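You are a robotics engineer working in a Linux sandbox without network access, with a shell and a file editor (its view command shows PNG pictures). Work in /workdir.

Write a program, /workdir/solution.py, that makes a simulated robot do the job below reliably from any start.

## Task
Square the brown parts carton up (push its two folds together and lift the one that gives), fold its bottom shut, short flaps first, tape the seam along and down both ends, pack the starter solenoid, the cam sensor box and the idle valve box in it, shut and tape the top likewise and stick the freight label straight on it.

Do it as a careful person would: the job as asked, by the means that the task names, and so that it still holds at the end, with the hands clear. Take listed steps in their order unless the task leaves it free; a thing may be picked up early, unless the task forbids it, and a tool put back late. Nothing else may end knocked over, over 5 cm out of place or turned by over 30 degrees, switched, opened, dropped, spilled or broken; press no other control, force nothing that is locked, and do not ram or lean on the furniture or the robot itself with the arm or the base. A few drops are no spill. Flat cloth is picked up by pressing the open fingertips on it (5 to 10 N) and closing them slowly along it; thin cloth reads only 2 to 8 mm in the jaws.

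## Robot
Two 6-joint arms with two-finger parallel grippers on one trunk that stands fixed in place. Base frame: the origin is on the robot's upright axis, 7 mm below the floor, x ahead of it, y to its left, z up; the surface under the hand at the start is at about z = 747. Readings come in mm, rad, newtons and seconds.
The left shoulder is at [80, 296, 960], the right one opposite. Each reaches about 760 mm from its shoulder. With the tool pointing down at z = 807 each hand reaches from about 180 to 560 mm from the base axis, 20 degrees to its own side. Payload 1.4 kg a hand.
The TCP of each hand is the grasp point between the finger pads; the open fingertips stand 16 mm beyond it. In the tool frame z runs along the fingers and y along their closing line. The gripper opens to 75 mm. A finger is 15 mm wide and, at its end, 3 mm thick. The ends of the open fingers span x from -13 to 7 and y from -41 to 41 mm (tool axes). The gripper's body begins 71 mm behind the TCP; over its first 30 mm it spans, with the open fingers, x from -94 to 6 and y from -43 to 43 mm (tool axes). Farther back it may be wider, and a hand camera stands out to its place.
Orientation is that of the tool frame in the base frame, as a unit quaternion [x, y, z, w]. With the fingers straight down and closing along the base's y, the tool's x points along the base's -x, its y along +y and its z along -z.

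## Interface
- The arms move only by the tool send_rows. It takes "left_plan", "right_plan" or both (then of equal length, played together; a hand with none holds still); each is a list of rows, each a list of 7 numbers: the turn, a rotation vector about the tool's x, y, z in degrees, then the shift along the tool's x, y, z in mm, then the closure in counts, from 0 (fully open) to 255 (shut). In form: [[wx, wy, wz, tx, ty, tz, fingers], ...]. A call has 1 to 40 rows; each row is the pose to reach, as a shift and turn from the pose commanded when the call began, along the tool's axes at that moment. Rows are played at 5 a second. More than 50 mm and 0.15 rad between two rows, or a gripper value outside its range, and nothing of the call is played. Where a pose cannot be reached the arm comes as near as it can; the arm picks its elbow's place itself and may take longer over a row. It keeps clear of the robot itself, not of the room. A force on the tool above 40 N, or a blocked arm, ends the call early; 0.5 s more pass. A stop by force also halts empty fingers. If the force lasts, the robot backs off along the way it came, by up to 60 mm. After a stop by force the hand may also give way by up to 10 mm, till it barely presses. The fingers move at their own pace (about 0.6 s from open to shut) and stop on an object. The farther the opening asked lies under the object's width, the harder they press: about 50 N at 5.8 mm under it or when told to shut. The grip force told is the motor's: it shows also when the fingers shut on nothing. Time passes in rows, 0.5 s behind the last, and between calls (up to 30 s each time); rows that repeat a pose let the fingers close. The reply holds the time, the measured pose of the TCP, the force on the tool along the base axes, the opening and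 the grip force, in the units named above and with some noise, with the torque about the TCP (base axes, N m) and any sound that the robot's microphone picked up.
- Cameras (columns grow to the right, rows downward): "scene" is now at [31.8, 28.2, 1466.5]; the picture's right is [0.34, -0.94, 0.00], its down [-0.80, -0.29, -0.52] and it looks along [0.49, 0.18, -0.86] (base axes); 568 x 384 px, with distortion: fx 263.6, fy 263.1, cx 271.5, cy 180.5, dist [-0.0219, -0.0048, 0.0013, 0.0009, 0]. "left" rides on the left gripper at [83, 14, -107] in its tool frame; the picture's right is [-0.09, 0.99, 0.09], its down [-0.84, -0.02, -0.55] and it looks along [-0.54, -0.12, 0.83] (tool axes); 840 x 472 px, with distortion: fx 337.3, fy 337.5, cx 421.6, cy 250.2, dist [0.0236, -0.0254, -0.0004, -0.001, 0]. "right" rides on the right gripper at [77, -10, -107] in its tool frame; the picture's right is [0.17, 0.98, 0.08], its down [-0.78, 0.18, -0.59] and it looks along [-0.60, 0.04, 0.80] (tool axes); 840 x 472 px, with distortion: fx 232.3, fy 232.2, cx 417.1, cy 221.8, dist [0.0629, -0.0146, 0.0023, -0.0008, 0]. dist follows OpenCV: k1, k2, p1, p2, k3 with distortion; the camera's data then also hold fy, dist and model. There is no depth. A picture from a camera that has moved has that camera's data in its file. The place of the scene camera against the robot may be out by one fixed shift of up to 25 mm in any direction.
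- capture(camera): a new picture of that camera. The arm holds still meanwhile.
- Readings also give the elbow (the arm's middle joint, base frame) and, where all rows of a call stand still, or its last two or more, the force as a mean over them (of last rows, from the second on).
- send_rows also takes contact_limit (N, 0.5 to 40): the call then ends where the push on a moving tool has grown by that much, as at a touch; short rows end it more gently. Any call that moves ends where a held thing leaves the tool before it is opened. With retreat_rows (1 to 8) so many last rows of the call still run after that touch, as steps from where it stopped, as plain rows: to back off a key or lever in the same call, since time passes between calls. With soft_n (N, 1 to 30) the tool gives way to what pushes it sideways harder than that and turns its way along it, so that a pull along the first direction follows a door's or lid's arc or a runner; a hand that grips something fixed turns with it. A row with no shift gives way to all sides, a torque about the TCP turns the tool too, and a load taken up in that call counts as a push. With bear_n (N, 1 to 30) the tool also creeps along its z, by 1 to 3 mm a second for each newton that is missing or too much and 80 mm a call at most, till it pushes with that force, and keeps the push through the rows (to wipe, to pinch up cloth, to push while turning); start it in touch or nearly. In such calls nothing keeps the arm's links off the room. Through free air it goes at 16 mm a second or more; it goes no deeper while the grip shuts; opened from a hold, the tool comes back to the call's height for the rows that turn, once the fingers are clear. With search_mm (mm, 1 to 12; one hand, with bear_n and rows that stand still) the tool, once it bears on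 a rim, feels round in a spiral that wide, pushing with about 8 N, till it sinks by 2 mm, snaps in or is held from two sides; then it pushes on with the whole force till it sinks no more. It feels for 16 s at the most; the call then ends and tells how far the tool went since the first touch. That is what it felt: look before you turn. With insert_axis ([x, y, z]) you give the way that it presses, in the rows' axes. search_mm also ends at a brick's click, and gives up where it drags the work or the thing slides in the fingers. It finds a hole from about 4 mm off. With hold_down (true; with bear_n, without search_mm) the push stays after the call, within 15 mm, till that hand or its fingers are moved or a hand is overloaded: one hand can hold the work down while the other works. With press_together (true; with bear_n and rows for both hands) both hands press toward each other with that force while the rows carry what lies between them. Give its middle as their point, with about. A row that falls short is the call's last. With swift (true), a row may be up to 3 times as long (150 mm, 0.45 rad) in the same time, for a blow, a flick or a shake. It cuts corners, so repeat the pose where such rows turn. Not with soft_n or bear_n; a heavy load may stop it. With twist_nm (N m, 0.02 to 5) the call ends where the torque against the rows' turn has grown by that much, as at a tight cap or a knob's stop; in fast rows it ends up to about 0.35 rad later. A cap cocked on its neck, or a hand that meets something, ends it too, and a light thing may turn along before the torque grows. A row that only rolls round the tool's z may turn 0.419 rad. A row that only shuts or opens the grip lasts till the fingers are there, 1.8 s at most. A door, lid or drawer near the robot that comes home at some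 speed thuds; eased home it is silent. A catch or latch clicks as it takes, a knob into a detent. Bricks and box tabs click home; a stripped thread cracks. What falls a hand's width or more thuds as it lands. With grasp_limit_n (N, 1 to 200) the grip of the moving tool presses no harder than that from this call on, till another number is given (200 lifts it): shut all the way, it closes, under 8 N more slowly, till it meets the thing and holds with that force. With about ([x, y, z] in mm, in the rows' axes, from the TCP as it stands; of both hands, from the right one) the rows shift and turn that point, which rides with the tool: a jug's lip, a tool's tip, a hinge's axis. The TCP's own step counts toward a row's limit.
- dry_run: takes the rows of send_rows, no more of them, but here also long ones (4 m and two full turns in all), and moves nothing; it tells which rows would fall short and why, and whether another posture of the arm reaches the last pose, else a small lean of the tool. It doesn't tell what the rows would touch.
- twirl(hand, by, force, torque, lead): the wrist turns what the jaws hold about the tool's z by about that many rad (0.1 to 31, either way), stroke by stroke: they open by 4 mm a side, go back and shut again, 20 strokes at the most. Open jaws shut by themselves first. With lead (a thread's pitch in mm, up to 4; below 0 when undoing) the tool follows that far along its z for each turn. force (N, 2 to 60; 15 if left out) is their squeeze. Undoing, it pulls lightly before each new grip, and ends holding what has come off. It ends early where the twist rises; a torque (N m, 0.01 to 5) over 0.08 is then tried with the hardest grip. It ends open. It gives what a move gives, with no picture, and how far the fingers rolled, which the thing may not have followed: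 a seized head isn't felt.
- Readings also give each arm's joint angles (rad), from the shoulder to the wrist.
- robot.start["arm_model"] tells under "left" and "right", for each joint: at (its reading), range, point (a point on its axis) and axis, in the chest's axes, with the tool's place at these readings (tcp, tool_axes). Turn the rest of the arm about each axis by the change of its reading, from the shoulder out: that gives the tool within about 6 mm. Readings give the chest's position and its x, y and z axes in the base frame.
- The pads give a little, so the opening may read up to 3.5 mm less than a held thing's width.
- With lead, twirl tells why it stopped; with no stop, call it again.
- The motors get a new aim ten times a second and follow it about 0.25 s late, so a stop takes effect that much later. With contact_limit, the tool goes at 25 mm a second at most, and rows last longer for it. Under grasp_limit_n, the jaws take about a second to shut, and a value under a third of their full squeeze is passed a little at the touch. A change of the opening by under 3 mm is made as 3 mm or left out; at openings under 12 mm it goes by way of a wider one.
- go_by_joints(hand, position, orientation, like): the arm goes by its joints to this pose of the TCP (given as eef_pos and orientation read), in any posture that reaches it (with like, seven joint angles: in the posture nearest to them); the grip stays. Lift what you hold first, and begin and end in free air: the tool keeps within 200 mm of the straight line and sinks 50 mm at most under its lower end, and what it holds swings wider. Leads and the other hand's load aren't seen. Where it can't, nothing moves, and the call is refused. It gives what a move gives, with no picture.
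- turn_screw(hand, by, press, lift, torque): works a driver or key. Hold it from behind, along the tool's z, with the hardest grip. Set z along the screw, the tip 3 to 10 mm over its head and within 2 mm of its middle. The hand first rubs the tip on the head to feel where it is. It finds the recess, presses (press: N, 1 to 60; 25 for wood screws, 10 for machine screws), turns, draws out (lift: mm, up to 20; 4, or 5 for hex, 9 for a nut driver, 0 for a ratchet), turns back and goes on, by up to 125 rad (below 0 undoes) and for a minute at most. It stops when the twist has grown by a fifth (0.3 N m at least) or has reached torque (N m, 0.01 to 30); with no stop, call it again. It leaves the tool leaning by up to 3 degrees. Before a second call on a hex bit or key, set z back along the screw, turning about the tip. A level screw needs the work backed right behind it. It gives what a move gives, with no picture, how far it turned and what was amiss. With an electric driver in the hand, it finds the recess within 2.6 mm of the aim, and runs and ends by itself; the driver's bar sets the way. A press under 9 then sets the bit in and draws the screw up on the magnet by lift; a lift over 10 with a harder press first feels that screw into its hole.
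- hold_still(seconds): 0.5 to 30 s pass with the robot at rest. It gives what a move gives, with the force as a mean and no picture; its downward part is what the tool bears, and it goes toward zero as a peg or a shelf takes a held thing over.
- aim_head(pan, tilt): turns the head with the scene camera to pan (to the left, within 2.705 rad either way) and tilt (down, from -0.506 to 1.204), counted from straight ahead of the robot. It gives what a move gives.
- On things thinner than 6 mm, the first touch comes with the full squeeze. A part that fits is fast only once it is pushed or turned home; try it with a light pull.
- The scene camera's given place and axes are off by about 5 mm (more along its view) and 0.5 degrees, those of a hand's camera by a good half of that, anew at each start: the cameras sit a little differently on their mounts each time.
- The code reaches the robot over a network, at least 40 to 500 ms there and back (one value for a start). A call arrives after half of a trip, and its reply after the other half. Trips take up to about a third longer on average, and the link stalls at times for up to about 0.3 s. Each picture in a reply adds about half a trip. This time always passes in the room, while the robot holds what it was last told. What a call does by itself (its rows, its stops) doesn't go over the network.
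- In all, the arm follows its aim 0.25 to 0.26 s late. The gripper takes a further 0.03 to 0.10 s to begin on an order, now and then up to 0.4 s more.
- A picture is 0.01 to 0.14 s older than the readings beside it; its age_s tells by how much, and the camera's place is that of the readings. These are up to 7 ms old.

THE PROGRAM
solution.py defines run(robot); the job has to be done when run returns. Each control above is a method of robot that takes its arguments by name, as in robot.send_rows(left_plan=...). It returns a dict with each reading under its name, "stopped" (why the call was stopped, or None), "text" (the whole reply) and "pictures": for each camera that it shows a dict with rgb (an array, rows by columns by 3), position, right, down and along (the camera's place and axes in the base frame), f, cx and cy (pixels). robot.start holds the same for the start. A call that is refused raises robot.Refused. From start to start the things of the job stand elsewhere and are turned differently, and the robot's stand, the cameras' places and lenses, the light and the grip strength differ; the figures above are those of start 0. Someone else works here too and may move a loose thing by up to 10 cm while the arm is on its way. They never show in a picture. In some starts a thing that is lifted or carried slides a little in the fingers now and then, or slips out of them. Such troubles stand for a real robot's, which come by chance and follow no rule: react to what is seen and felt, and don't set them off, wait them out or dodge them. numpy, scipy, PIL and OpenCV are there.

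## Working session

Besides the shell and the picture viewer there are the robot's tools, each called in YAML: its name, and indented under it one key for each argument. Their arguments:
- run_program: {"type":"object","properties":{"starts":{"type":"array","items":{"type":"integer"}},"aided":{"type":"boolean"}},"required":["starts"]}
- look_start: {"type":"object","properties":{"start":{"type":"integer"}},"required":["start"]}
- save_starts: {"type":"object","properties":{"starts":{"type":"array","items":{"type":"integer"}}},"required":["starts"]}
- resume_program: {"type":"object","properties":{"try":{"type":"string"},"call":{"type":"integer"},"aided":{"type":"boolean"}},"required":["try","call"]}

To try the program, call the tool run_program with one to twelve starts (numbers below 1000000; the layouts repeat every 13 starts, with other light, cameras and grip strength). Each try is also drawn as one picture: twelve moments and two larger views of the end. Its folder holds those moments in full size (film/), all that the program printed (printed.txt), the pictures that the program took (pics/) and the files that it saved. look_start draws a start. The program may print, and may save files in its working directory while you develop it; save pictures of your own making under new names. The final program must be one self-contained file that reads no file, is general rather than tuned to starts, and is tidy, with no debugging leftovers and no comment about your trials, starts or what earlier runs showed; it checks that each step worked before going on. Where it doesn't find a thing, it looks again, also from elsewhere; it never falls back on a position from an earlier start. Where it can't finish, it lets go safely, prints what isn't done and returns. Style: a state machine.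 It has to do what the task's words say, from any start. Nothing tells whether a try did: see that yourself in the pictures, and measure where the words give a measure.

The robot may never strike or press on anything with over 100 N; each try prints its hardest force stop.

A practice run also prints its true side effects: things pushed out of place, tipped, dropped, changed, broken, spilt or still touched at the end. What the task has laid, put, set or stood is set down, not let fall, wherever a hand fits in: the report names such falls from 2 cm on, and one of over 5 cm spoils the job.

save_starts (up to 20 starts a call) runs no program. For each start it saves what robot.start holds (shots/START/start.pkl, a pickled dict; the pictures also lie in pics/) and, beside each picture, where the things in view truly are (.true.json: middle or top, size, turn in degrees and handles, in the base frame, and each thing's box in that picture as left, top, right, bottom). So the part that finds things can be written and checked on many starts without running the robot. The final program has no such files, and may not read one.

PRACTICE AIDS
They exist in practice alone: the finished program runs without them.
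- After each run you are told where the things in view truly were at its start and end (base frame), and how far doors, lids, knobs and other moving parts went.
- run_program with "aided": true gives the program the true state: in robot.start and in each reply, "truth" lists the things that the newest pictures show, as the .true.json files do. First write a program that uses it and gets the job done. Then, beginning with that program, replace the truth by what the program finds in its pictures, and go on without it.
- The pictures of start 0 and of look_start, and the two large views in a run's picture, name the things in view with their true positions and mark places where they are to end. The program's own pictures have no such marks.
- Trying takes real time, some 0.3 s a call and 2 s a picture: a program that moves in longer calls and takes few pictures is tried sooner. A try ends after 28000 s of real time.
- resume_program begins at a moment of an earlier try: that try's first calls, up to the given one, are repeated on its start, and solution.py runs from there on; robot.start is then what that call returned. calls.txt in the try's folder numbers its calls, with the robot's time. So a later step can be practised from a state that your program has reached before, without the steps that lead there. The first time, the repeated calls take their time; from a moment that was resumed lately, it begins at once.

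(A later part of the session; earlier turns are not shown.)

```bash
cd /workdir; ls dev; wc -l dev/*.py; cat b; cat last; cat dev/lib0.py dev/vis0.py
```

```text
build.py
calib.py
clamp.py
devlib.py
dv.py
e1.py
e10.py
e11a.py
e12.py
e13.py
e14.py
e14b.py
e15.py
e16.py
e17.py
e18.py
e19.py
e2.py
e20.py
e21.py
e22.py
e23.py
e24.py
e25.py
e26.py
e27.py
e3.py
e4.py
e5.py
e6.py
e7.py
e8.py
e9.py
fake.py
fitcal.py
fitkin.py
gun.py
job.py
lay.pkl
lib0.py
model.py
mont.py
off.py
plan.py
rig.py
see.py
tp.py
vis0.py
     7 dev/build.py
    97 dev/calib.py
    78 dev/clamp.py
    70 dev/devlib.py
    61 dev/dv.py
    33 dev/e1.py
    37 dev/e10.py
    18 dev/e11a.py
    14 dev/e12.py
    27 dev/e13.py
    24 dev/e14.py
    23 dev/e14b.py
    24 dev/e15.py
     5 dev/e16.py
    10 dev/e17.py
    17 dev/e18.py
    15 dev/e19.py
    45 dev/e2.py
     9 dev/e20.py
    13 dev/e21.py
    12 dev/e22.py
    18 dev/e23.py
    22 dev/e24.py
     3 dev/e25.py
    15 dev/e26.py
    20 dev/e27.py
    42 dev/e3.py
    20 dev/e4.py
    25 dev/e5.py
     5 dev/e6.py
     7 dev/e7.py
    32 dev/e8.py
    22 dev/e9.py
    25 dev/fake.py
    37 dev/fitcal.py
    20 dev/fitkin.py
    62 dev/gun.py
   218 dev/job.py
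   141 dev/lib0.py
    84 dev/model.py
    17 dev/mont.py
    18 dev/off.py
    77 dev/plan.py
   196 dev/rig.py
   135 dev/see.py
    15 dev/tp.py
    53 dev/vis0.py
  1968 total
#!/bin/bash
cd /workdir; python3 dev/build.py "$@" && [ -n "$2" ] && python3 dev/fake.py
#!/bin/bash
# last [cols scale]: log of the newest run, and its snaps as /tmp/m.jpg
rm -f /tmp/m.jpg; d=$(ls -d /workdir/runs/* | tail -1); echo $d; cat $d/log.txt
ls $d/s_*.png >/dev/null 2>&1 && python3 /workdir/dev/mont.py /tmp/m.jpg ${1:-2} ${2:-1} $d/s_*.png
import math
import numpy as np
import cv2
from scipy.spatial.transform import Rotation as Rot

X, Y, UP = np.eye(3)
HANDS = ("left", "right")
SIDE = {"left": 1.0, "right": -1.0}
JOINT_LO = np.array([-2.58309, -1.53589, 0.03491, -1.53589, 0.03491, -2.05949])
JOINT_HI = np.array([3.01942, 2.05949, 3.05433, 1.53589, 3.10669, 2.05949])
SHOULDER_Z, UPPER, FORE, FORE_BEND = 960.0, 264.0, math.hypot(245, 60), math.atan2(60, 245)
WRIST, TOOL_Z, TOOL_X = 74.0, 166.3, 44.0


def vec(*a):
    return np.array(a, float)


def unit(v):
    v = np.asarray(v, float)
    return v / np.linalg.norm(v)


def sind(deg):
    return np.sin(np.radians(deg))


def cosd(deg):
    return np.cos(np.radians(deg))


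def heading(v):
    return math.degrees(math.atan2(v[1], v[0]))


def wrap(deg, period=360.0):
    return (deg + period / 2) % period - period / 2


def pose(p, R=np.eye(3)):
    p = np.asarray(p, float)
    T = np.zeros(np.broadcast_shapes(p.shape[:-1], R.shape[:-2]) + (4, 4))
    T[..., :3, :3], T[..., :3, 3], T[..., 3, 3] = R, p, 1
    return T


def frame(z, y):
    z = unit(z)
    y = np.asarray(y, float)
    y = unit(y - z * (y @ z))
    return np.column_stack([np.cross(y, z), y, z])


def rot(axis, deg):
    x, y, z = unit(axis)
    W = np.array([[0, -z, y], [z, 0, -x], [-y, x, 0]])
    deg = np.asarray(deg, float)[..., None, None]
    return np.eye(3) + sind(deg) * W + (1 - cosd(deg)) * (W @ W)


def turn(axis, deg):
    return pose(np.zeros(3), rot(axis, deg))


def inv(T):
    return pose(-T[:3, :3].T @ T[:3, 3], T[:3, :3].T)


def apply(T, p):
    return np.asarray(p, float) @ T[:3, :3].T + T[:3, 3]


def rotvec(R):
    return Rot.from_matrix(R).as_rotvec()


def blend(A, B, s):
    part = Rot.from_rotvec(s * rotvec(A[:3, :3].T @ B[:3, :3])).as_matrix()
    return pose(A[:3, 3] + s * (B[:3, 3] - A[:3, 3]), A[:3, :3] @ part)


def links(hand, q):
    """Shoulder, elbow, the two wrist points, the wrist's axis and the tool's pose, for one posture or many."""
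    s, q = SIDE[hand], np.moveaxis(np.degrees(q), -1, 0)
    R = rot(UP, -s * q[0])
    shoulder = vec(60, 300 * s, SHOULDER_Z) + R @ vec(20, 0, 0)
    elbow = shoulder + R @ rot(Y, q[1]) @ vec(0, 0, UPPER)
    pitch = elbow + R @ rot(Y, q[1] + q[2] - 90) @ vec(245, 0, 60)
    R = R @ rot(Y, q[1] + q[2] + q[3] - 180)
    wrist, axis = pitch + R @ vec(0, 0, -WRIST), R @ X
    R = R @ rot(X, s * (q[4] - 90)) @ rot(UP, s * q[5]) * vec(-1, 1, -1)
    return shoulder, elbow, pitch, wrist, axis, pose(wrist + R @ vec(TOOL_X, 0, TOOL_Z), R)


def fk(hand, q):
    return links(hand, q)[-1]


def ik(hand, T, offsets=0.0):
    """Joint readings for one tool pose or many, and how far (rad) they stay inside their ranges."""
    s, R = SIDE[hand], T[..., :3, :3]
    w = T[..., :3, 3] - R @ vec(TOOL_X, 0, TOOL_Z) - vec(60, 300 * s, SHOULDER_Z)
    azimuth = np.arctan2(w[..., 1], w[..., 0])
    R = rot(UP, -np.degrees(azimuth)) @ R
    pitch = np.arctan2(-R[..., 0, 2], -R[..., 2, 2])
    side = np.arcsin(np.clip(R[..., 1, 2], -1, 1))
    R = rot(X, -np.degrees(side)) @ rot(Y, -np.degrees(pitch)) @ R
    roll = np.arctan2(-R[..., 0, 1], R[..., 1, 1])
    r = np.hypot(w[..., 0], w[..., 1]) - 20 + WRIST * np.sin(pitch)
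    h = w[..., 2] + WRIST * np.cos(pitch)
    d = np.hypot(r, h)
    bend = np.arccos(np.clip((d * d - UPPER ** 2 - FORE ** 2) / (2 * UPPER * FORE), -1, 1))
    q2 = np.arctan2(r, h) - np.arctan2(FORE * np.sin(bend), UPPER + FORE * np.cos(bend))
    q3 = bend + FORE_BEND
    q = np.stack([-s * azimuth, q2, q3, pitch + np.pi - q2 - q3, np.pi / 2 + s * side, s * roll], -1) - offsets
    return q, np.minimum(np.minimum(q - JOINT_LO, JOINT_HI - q).min(-1), (UPPER + FORE - 4 - d) / 100)


def pose_of(reading, hand):
    return pose(reading[hand + "_eef_pos"], Rot.from_quat(reading[hand + "_orientation"]).as_matrix())


def joint_axes(hand, q):
    """A point on each joint's axis, the axes, and the tool's pose."""
    s = SIDE[hand]
    shoulder, elbow, pitch, wrist, swing, T = links(hand, q)
    across = vec(math.sin(s * q[0]), math.cos(q[0]), 0)
    points = np.array([vec(60, 300 * s, SHOULDER_Z), shoulder, elbow, pitch, wrist, wrist])
    return points, np.array([-s * UP, across, across, across, s * swing, -s * T[:3, 2]]), T


def torques(hand, q, force, at=None, moment=(0, 0, 0)):
    """Joint torques (N m) that put a force (N) on the point `at`, the TCP if none is given."""
    points, axes, T = joint_axes(hand, q)
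    arm = (T[:3, 3] if at is None else at) - points
    return np.sum(axes * (np.cross(arm / 1000, force) + moment), 1)


def small_pose(x):
    """A pose from a shift (mm) and a rotation vector (degrees)."""
    return pose(x[:3], cv2.Rodrigues(np.radians(x[3:6]))[0])
class View:
    """A picture with its lens and its place."""

    def __init__(self, pic):
        self.rgb = np.ascontiguousarray(pic["rgb"])
        self.K = np.array([[pic["f"], 0, pic["cx"]], [0, pic.get("fy", pic["f"]), pic["cy"]], [0, 0, 1.0]])
        self.dist = np.array(pic.get("dist", np.zeros(5)), float)
        u, _, vt = np.linalg.svd(np.column_stack([pic["right"], pic["down"], pic["along"]]))
        self.T = pose(pic["position"], u @ vt)
        self.h, self.w = self.rgb.shape[:2]
        r = np.linspace(0, 2.6, 131)
        slope = 1 + 3 * self.dist[0] * r ** 2 + 5 * self.dist[1] * r ** 4 + 7 * self.dist[4] * r ** 6
        self.reach = r[np.minimum.accumulate(slope) > 0.35][-1]

    def project(self, points, T=None):
        c = apply(inv(self.T if T is None else T), points)
        z = np.maximum(c[..., 2], 1e-3)
        x, y = c[..., 0] / z, c[..., 1] / z
        k1, k2, p1, p2, k3 = self.dist
        r2 = np.minimum(x * x + y * y, self.reach ** 2)
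        g = 1 + r2 * (k1 + r2 * (k2 + r2 * k3))
        u = x * g + 2 * p1 * x * y + p2 * (r2 + 2 * x * x)
        v = y * g + p1 * (r2 + 2 * y * y) + 2 * p2 * x * y
        out = np.stack([self.K[0, 0] * u + self.K[0, 2], self.K[1, 1] * v + self.K[1, 2]], -1)
        return np.where((x * x + y * y > self.reach ** 2)[..., None], -1e4, out)

    def rays(self, pixels):
        px = np.asarray(pixels, float)
        xy = cv2.undistortPoints(px.reshape(-1, 1, 2), self.K, self.dist).reshape(px.shape)
        return np.concatenate([xy, np.ones(px.shape[:-1] + (1,))], -1) @ self.T[:3, :3].T

    def on_level(self, pixels, z):
        d = self.rays(pixels)
        return self.T[:3, 3] + d * ((z - self.T[2, 3]) / d[..., 2:])

    def sample(self, points, image=None):
        px = self.project(points).astype(np.float32)
        return cv2.remap(self.rgb if image is None else image, px[..., 0], px[..., 1], cv2.INTER_LINEAR)


def refine(residuals, x, spread, rounds=6, prior=None, soft=1.0):
    """Robust Gauss-Newton; `spread` is how far each unknown is expected to lie from `prior`."""
    x, spread = np.array(x, float), np.asarray(spread, float)
    prior = np.zeros(len(x)) if prior is None else np.array(prior, float)
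    for _ in range(rounds):
        r = residuals(x)
        J = np.column_stack([(residuals(x + 1e-3 * e) - r) / 1e-3 for e in np.diag(spread)])
        w = 1 / (1 + (r / max(soft, 1.5 * np.median(np.abs(r)))) ** 2)
        step = np.linalg.solve(J.T @ (J * w[:, None]) + np.eye(len(x)), J.T @ (w * r) + (x - prior) / spread)
        x -= step * spread
        if np.abs(step).max() < 2e-3:
            break
    return x
```

```bash
cd /workdir; cat dev/rig.py dev/model.py dev/plan.py
```

```text
class Failed(Exception):
    """A step of the job cannot be finished."""


OPEN, SHUT = 0, 255
STIFFNESS = vec(80, 80, 80, 10, 10, 10)
PARK = vec(-1.15, 0.2, 1.5, 1.35, 1.57, -0.6)


def closure(width):
    return 255 * (1 - min(max(width, 0.0), 75.0) / 75.0)


def apart(A, B):
    """How far two poses lie apart in mm, a turn counting as its arc at a third of a metre."""
    return max(np.linalg.norm(A[:3, 3] - B[:3, 3]), 330 * np.linalg.norm(rotvec(A[:3, :3].T @ B[:3, :3])))


def tip_at(point, R, tip=(0, 0, 16)):
    """The tool pose that puts a point of the tool, by default the fingertips, at `point`."""
    return pose(point - R @ np.asarray(tip, float), R)


def pushing(T, force, at=None):
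    arm = np.zeros(3) if at is None else (at - T[:3, 3]) / 1000
    return T, np.r_[force, np.cross(arm, force)]


class Arm:
    """One arm: its calibration (joint offsets, base and camera mount) and its last command."""

    def __init__(self, hand, start):
        self.hand = hand
        self.error = np.zeros(18)
        self.command = pose_of(start, hand)
        self.mount = inv(self.command) @ View(start["pictures"][hand]).T
        self.grip = OPEN
        self.load = np.zeros(6)
        self.lead = np.zeros(6)
        self.take()

    def take(self, balls=np.zeros((0, 4)), weight=0.0, middle=np.zeros(3)):
        """Notes what the hand holds: balls round it, its weight and its centre of mass, in the tool's axes."""
        self.held, self.weight, self.middle = balls, weight, middle

    def lead_for(self, q, load=np.zeros(6)):
        """How far the soft joints' command has to lead for the hand to bear what it holds and to exert `load`."""
        torque = (torques(self.hand, q, load[:3], moment=load[3:])
                  + torques(self.hand, q, self.weight * UP, apply(fk(self.hand, q), self.middle)))
        return np.clip(q + torque / STIFFNESS, JOINT_LO, JOINT_HI) - q

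    def base(self, error):
        foot = pose([60, 300 * SIDE[self.hand], SHOULDER_Z - 40])
        return foot @ small_pose(error[6:12]) @ inv(foot)

    def tool(self, q, error=None):
        error = self.error if error is None else error
        return self.base(error) @ fk(self.hand, q + np.radians(error[:6]))

    def camera(self, q, error=None):
        error = self.error if error is None else error
        return self.tool(q, error) @ self.mount @ small_pose(error[12:])

    def joints(self, T):
        return ik(self.hand, inv(self.base(self.error)) @ T, np.radians(self.error[:6]))

    def aim(self):
        return self.tool(ik(self.hand, self.command)[0] - self.lead)


class Rig:
    """Moves both arms in calibrated coordinates and takes calibrated pictures."""

    def __init__(self, robot):
        self.robot = robot
        self.reading = robot.start
        self.arms = {h: Arm(h, robot.start) for h in HANDS}
        self.scene_error = np.zeros(6)
        self.table = 742.0
        self.room = {}

    def joints(self, hand):
        return ik(hand, pose_of(self.reading, hand))[0]

    def tool(self, hand):
        return self.arms[hand].tool(self.joints(hand))

    def aim(self, hand):
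        return self.arms[hand].aim()

    def force(self, hand):
        return np.array(self.reading.get(hand + "_mean force", self.reading[hand + "_ft_force"]), float)

    def opening(self, hand):
        return self.reading[hand + "_opening"]

    def margin(self, hand, T):
        return self.arms[hand].joints(T)[1]

    def raw_view(self, camera):
        return View(self.robot.capture(camera=camera)["pictures"][camera])

    def scene_pose(self, T, error):
        return pose(T[:3, 3] + error[:3], small_pose(error)[:3, :3] @ T[:3, :3])

    def look(self, camera="scene"):
        view = self.raw_view(camera)
        if camera == "scene":
            view.T = self.scene_pose(view.T, self.scene_error)
        else:
            arm = self.arms[camera]
            view.T = arm.camera(ik(camera, view.T @ inv(arm.mount))[0])
        return view

    def in_short_rows(self, paths):
        rows = [{h: ik(h, self.arms[h].command)[0] for h in paths}]
        for goal in zip(*paths.values()):
            last, goal = rows[-1], dict(zip(paths, goal))
            length = max(apart(fk(h, last[h]), fk(h, goal[h])) for h in paths)
            count = 1 if length < 47 else math.ceil(length / 35)
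            rows += [{h: last[h] + (goal[h] - last[h]) * k / count for h in paths} for k in range(1, count + 1)]
        return {h: [row[h] for row in rows[1:]] for h in paths}

    def play(self, paths, grips=None, **options):
        """Plays lists of joint readings, one a row; returns why the robot stopped, if it did."""
        for hand, grip in (grips or {}).items():
            self.arms[hand].grip = grip
        paths = self.in_short_rows(paths)
        count = len(next(iter(paths.values())))
        size = math.ceil(count / math.ceil(count / 40))
        for first in range(0, count, size):
            plans = {}
            for hand, path in paths.items():
                arm = self.arms[hand]
                steps = [inv(arm.command) @ fk(hand, q) for q in path[first:first + size]]
                plans[hand + "_plan"] = [
                    [*np.degrees(rotvec(D[:3, :3])).tolist(), *D[:3, 3].tolist(), float(arm.grip)] for D in steps]
            self.reading = self.robot.send_rows(**plans, **options)
            stopped = self.reading["stopped"]
            for hand, path in paths.items():
                arm = self.arms[hand]
                arm.command = fk(hand, path[first:first + size][-1])
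                if stopped:
                    arm.command = pose_of(self.reading, hand)
                    arm.load, arm.lead = np.zeros(6), arm.lead_for(self.joints(hand))
            if stopped:
                return stopped
        return None

    def move(self, speed=150.0, rest=1, grips=None, options=None, **ways):
        """Straight lines through each hand's tool poses, in step. A pose may come with the push to exert there."""
        ways = {h: [k if isinstance(k, tuple) else (k, np.zeros(6)) for k in (w if isinstance(w, list) else [w])]
                for h, w in ways.items()}
        last = {h: (self.aim(h), self.arms[h].load) for h in ways}
        paths, leads = {h: [] for h in ways}, {}
        for k in range(max(map(len, ways.values()))):
            goal = {h: w[min(k, len(w) - 1)] for h, w in ways.items()}
            length = max(apart(last[h][0], goal[h][0]) + 6 * np.linalg.norm((goal[h][1] - last[h][1])[:3])
                         + 30 * np.linalg.norm((goal[h][1] - last[h][1])[3:]) for h in ways)
            count = max(1, math.ceil(length / (speed / 5)))
            for h in ways:
                for s in np.arange(1, count + 1) / count:
                    T, load = blend(last[h][0], goal[h][0], s), (1 - s) * last[h][1] + s * goal[h][1]
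                    q, margin = self.arms[h].joints(T)
                    if margin < -0.03:
                        raise Failed(f"the {h} hand cannot reach {np.round(T[:3, 3])} {np.round(q, 2)}")
                    leads[h] = self.arms[h].lead_for(q, load)
                    paths[h].append(q + leads[h])
            last = goal
        for h in ways:
            self.arms[h].load, self.arms[h].lead = last[h][1], leads[h]
        return self.play({h: p + p[-1:] * rest for h, p in paths.items()}, grips, **(options or {}))

    def swing(self, rest=1, grips=None, step=44.0, **goals):
        """Joint-space moves through the joint readings or tool poses given for each hand."""
        paths = {}
        for hand, way in goals.items():
            arm = self.arms[hand]
            last, paths[hand] = ik(hand, arm.command)[0], []
            for goal in [way] if isinstance(way, np.ndarray) else way:
                if goal.ndim == 2:
                    goal, margin = arm.joints(goal)
                    if margin < -0.03:
                        raise Failed(f"a pose is out of the {hand} hand's reach")
                arm.load, arm.lead = np.zeros(6), arm.lead_for(goal)
                goal = goal + arm.lead
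                probe = [fk(hand, q) for q in np.linspace(last, goal, 13)]
                rate = max(apart(a, b) for a, b in zip(probe, probe[1:]))
                paths[hand] += list(np.linspace(last, goal, max(1, math.ceil(12 * rate / step)) + 1)[1:])
                last = goal
        count = max(map(len, paths.values())) + rest
        return self.play({h: p + p[-1:] * (count - len(p)) for h, p in paths.items()}, grips)

    def grip(self, rows=4, options=None, **grips):
        paths = {h: [ik(h, self.arms[h].command)[0]] * rows for h in grips}
        return self.play(paths, grips, **(options or {}))
FINGER_BALLS = np.array([[-1, 1, 12, 4], [2, 2, 2, 5], [-10, 2, 2, 5], [-20, 3, -8, 5], [0, 4, -14, 7], [-16, 5, -20, 7],
                         [-32, 5, -22, 6], [-2, 8, -35, 9], [-25, 8, -37, 10], [-48, 8, -39, 9], [-5, 12, -54, 12],
                         [-35, 12, -55, 12], [-62, 12, -56, 12], [-88, 12, -59, 10]], float)
BODY_BALLS = np.array([[x, y, -76, 17] for x in (-10, -44, -78) for y in (-35, 0, 35)]
                      + [[-44, 0, z, 30] for z in (-105, -140, -175)]
                      + [[x, 0, -126, 9] for x in (0, 20, 40, 60)] + [[86, 0, -122, 24]], float)
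LENGTH, WIDTH, HEIGHT, FLAP, CARD = 230.0, 160.0, 101.0, 80.0, 3.5


def hand_balls(width):
    """Balls (x, y, z, radius in the tool's axes) that fill out a hand opened to `width`."""
    finger = FINGER_BALLS + [0, width / 2, 0, 0]
    return np.vstack([finger, finger * [1, -1, 1, 1], BODY_BALLS])


def moved(T, balls):
    centres = balls[:, :3] @ np.swapaxes(T[..., :3, :3], -1, -2) + T[..., None, :3, 3]
    return np.concatenate([centres, np.broadcast_to(balls[:, 3:], centres.shape[:-1] + (1,))], -1)


def arm_balls(arm, q, tool_balls):
    """Balls round an arm and its hand, in the base frame, for one posture or many."""
    shoulder, elbow, pitch, wrist, axis, T = links(arm.hand, q + np.radians(arm.error[:6]))
    centres = [elbow + s * (pitch - elbow) for s in np.linspace(0, 1, 6)]
    centres += [(shoulder + elbow) / 2, wrist + 62 * axis]
    base = arm.base(arm.error)
    centres = apply(base, np.stack(centres, -2))
    radii = np.broadcast_to(vec(60, 65, 58, 50, 42, 42, 48, 40)[:, None], centres.shape[:-1] + (1,))
    return np.concatenate([np.concatenate([centres, radii], -1), moved(base @ T, tool_balls)], -2)


def box_gap(balls, boxes):
    """The least distance between each set of balls and a list of boxes (pose, size)."""
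    gap = np.full(balls.shape[:-2], 1e3)
    for T, size in boxes:
        d = np.abs(apply(inv(T), balls[..., :3])) - np.asarray(size) / 2
        d = np.sqrt((np.maximum(d, 0) ** 2).sum(-1)) + np.minimum(d.max(-1), 0)
        gap = np.minimum(gap, (d - balls[..., 3]).min(-1))
    return gap


def ball_gap(balls, others):
    a, b = balls[..., :3], others[..., :3]
    squares = (a * a).sum(-1)[..., None] + (b * b).sum(-1)[..., None, :] - 2 * a @ np.swapaxes(b, -1, -2)
    return (np.sqrt(np.maximum(squares, 0)) - balls[..., 3:] - others[..., None, :, 3]).min((-1, -2))


def wall(K, side, square=90.0):
    """A wall's middle, x pointing out of it. Sides 0 to 3: right end, back, left end, front."""
    across = WIDTH / 2 * vec(cosd(square), sind(square), 0)
    place = (LENGTH / 2 * X, across + 2 * Y, -LENGTH / 2 * X, -across - 2 * Y)[side]
    return K @ pose(place, rot(UP, 90 * side + (0 if side % 2 else square - 90)))


def hinge(K, side, end=1, square=90.0):
    """A flap's hinge: x points out of the wall, z along the unfolded flap."""
    return wall(K, side, square) @ turn(X, 90 - 90 * end) @ pose([0, 0, HEIGHT / 2 - (0 if side % 2 else CARD)])


def carton_boxes(K, upper=(0, 0, 0, 0), lower=(0, 0, 0, 0), square=90.0):
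    """The walls and flaps of the carton about its middle K (x along the seam), the flaps folded by those angles."""
    boxes = [(wall(K, side, square), (CARD, (WIDTH, LENGTH)[side % 2], HEIGHT)) for side in range(4)]
    return boxes + [(hinge(K, side, end, square) @ turn(Y, -angles[side]) @ pose([0, 0, FLAP / 2]),
                     (CARD, (WIDTH, LENGTH)[side % 2] - 6, FLAP))
                    for end, angles in ((1, upper), (-1, lower)) for side in range(4) if angles[side] is not None]


def lying(table, x, y, yaw, square):
    """The middle of a carton that lies on its front wall, whose middle is at x, y, the bottom toward the robot."""
    return (pose([x, y, table + CARD / 2], rot(UP, yaw) @ rot(X, 90))
            @ pose([WIDTH / 2 * cosd(square), WIDTH / 2 * sind(square) + 2, 0]))


class Carton:
    """The carton's middle K, the angle between its walls, and how far its bottom and top flaps are folded."""

    def __init__(self, K, square=90.0, bottom=(0, 0, 0, 0), top=(0, 0, 0, 0)):
        self.K, self.square, self.bottom, self.top = K, square, np.array(bottom, float), np.array(top, float)

    def boxes(self, K=None):
        return carton_boxes(self.K if K is None else K, self.bottom, self.top, self.square)

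    def shifted(self, x, y, yaw):
        return pose(self.K[:3, 3] + [x, y, 0], rot(UP, yaw) @ self.K[:3, :3])
OTHER = {"left": "right", "right": "left"}


def fixtures(table):
    """The bench, and the robot's own shelf and mast, as boxes."""
    return {"bench": [(pose([600, 0, table - 100]), (1200, 2400, 200))],
            "robot": [(pose([-50, 0, 800]), (400, 1000, 204)), (pose([-20, 0, 1200]), (140, 140, 700))]}


def tool_balls(arm, width=None):
    return np.vstack([hand_balls(75 * (1 - arm.grip / 255) if width is None else width), arm.held])


def clearance(rig, hand, q, skip=(), width=None):
    """How far the arm, at each of the postures q, stays from the room and from the other arm."""
    arm, other = rig.arms[hand], rig.arms[OTHER[hand]]
    balls = arm_balls(arm, q, tool_balls(arm, width))
    gap = box_gap(balls, [box for name, boxes in rig.room.items() if name not in skip for box in boxes])
    if "arm" in skip:
        return gap
    return np.minimum(gap, ball_gap(balls, arm_balls(other, rig.joints(other.hand), tool_balls(other))))


def leeway(rig, hand, ways, skip=(), width=None):
    """For each way (a series of tool poses) the least room to spare: mm of clearance, or 0.01 rad in a joint."""
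    q, margin = rig.arms[hand].joints(ways)
    spare = 100 * margin.min(-1)
    good = np.flatnonzero(spare > 0)
    for part in np.array_split(good, 1 + len(good) * q.shape[1] // 1500):
        if len(part):
            spare[part] = np.minimum(spare[part], clearance(rig, hand, q[part], skip, width).min(-1))
    return spare


def route(rig, hand, goal, skip, width):
    """Postures that lead the arm to `goal` clear of the room: straight if it can, else by one or two detours."""
    start = rig.joints(hand)
    ends = clearance(rig, hand, np.array([start, goal]), skip, width)
    share = np.linspace(0, 1, 25)[:, None]

    def spare(way):
        q = np.concatenate([a + share * (b - a) for a, b in zip([start] + way, way)])
        wanted = np.minimum(ends[0] - 3 + 25 * np.abs(q - start).max(1), ends[1] - 3 + 25 * np.abs(q - goal).max(1))
        return (clearance(rig, hand, q, skip, width) - np.minimum(wanted, 22)).min()

    best, chance = (spare([goal]), [goal]), np.random.default_rng(0)
    for k in range(1200):
        if best[0] >= 0:
            break
        spread = min(0.12 + k / 400, 0.9)
        stops = [start + s * (goal - start) for s in ((0.5,), (0.1, 0.9))[k % 2]]
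        way = [np.clip(q + spread * (chance.normal(size=6) * 0.7 - vec(0, 1, 0, 0, 0, 0)), JOINT_LO + 0.2,
                       JOINT_HI - 0.2) for q in stops] + [goal]
        best = max(best, (spare(way), way), key=lambda found: found[0])
    if best[0] < -8:
        raise Failed(f"the {hand} arm finds no clear way")
    return best[1]


def travel(rig, hand, goal, grip=None, skip=(), rest=1):
    """Takes a hand through free air to a tool pose or a posture."""
    arm = rig.arms[hand]
    if goal.ndim == 2:
        goal, margin = arm.joints(goal)
        if margin < -0.03:
            raise Failed(f"a pose is out of the {hand} hand's reach")
    grip = arm.grip if grip is None else grip
    way = route(rig, hand, goal, skip, 75 * (1 - grip / 255))
    return rig.swing(rest=rest, grips={hand: grip}, **{hand: way})


def attitudes(direction, spread, step=12.0, rolls=20):
    """Tool attitudes, at every roll, whose fingers point within `spread` degrees of a direction."""
    R = frame(direction, np.cross(direction, [0.31, 0.17, 0.9]) + 1e-3 * Y)
    leans = [rot(rot(UP, a) @ X, lean) for lean in np.arange(0, spread + 1e-6, step)
             for a in np.linspace(0, 360, max(1, round(360 * sind(lean) / step)), endpoint=False)]
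    return (R @ np.array(leans)[:, None] @ rot(UP, np.arange(0, 360, rolls))).reshape(-1, 3, 3)
```

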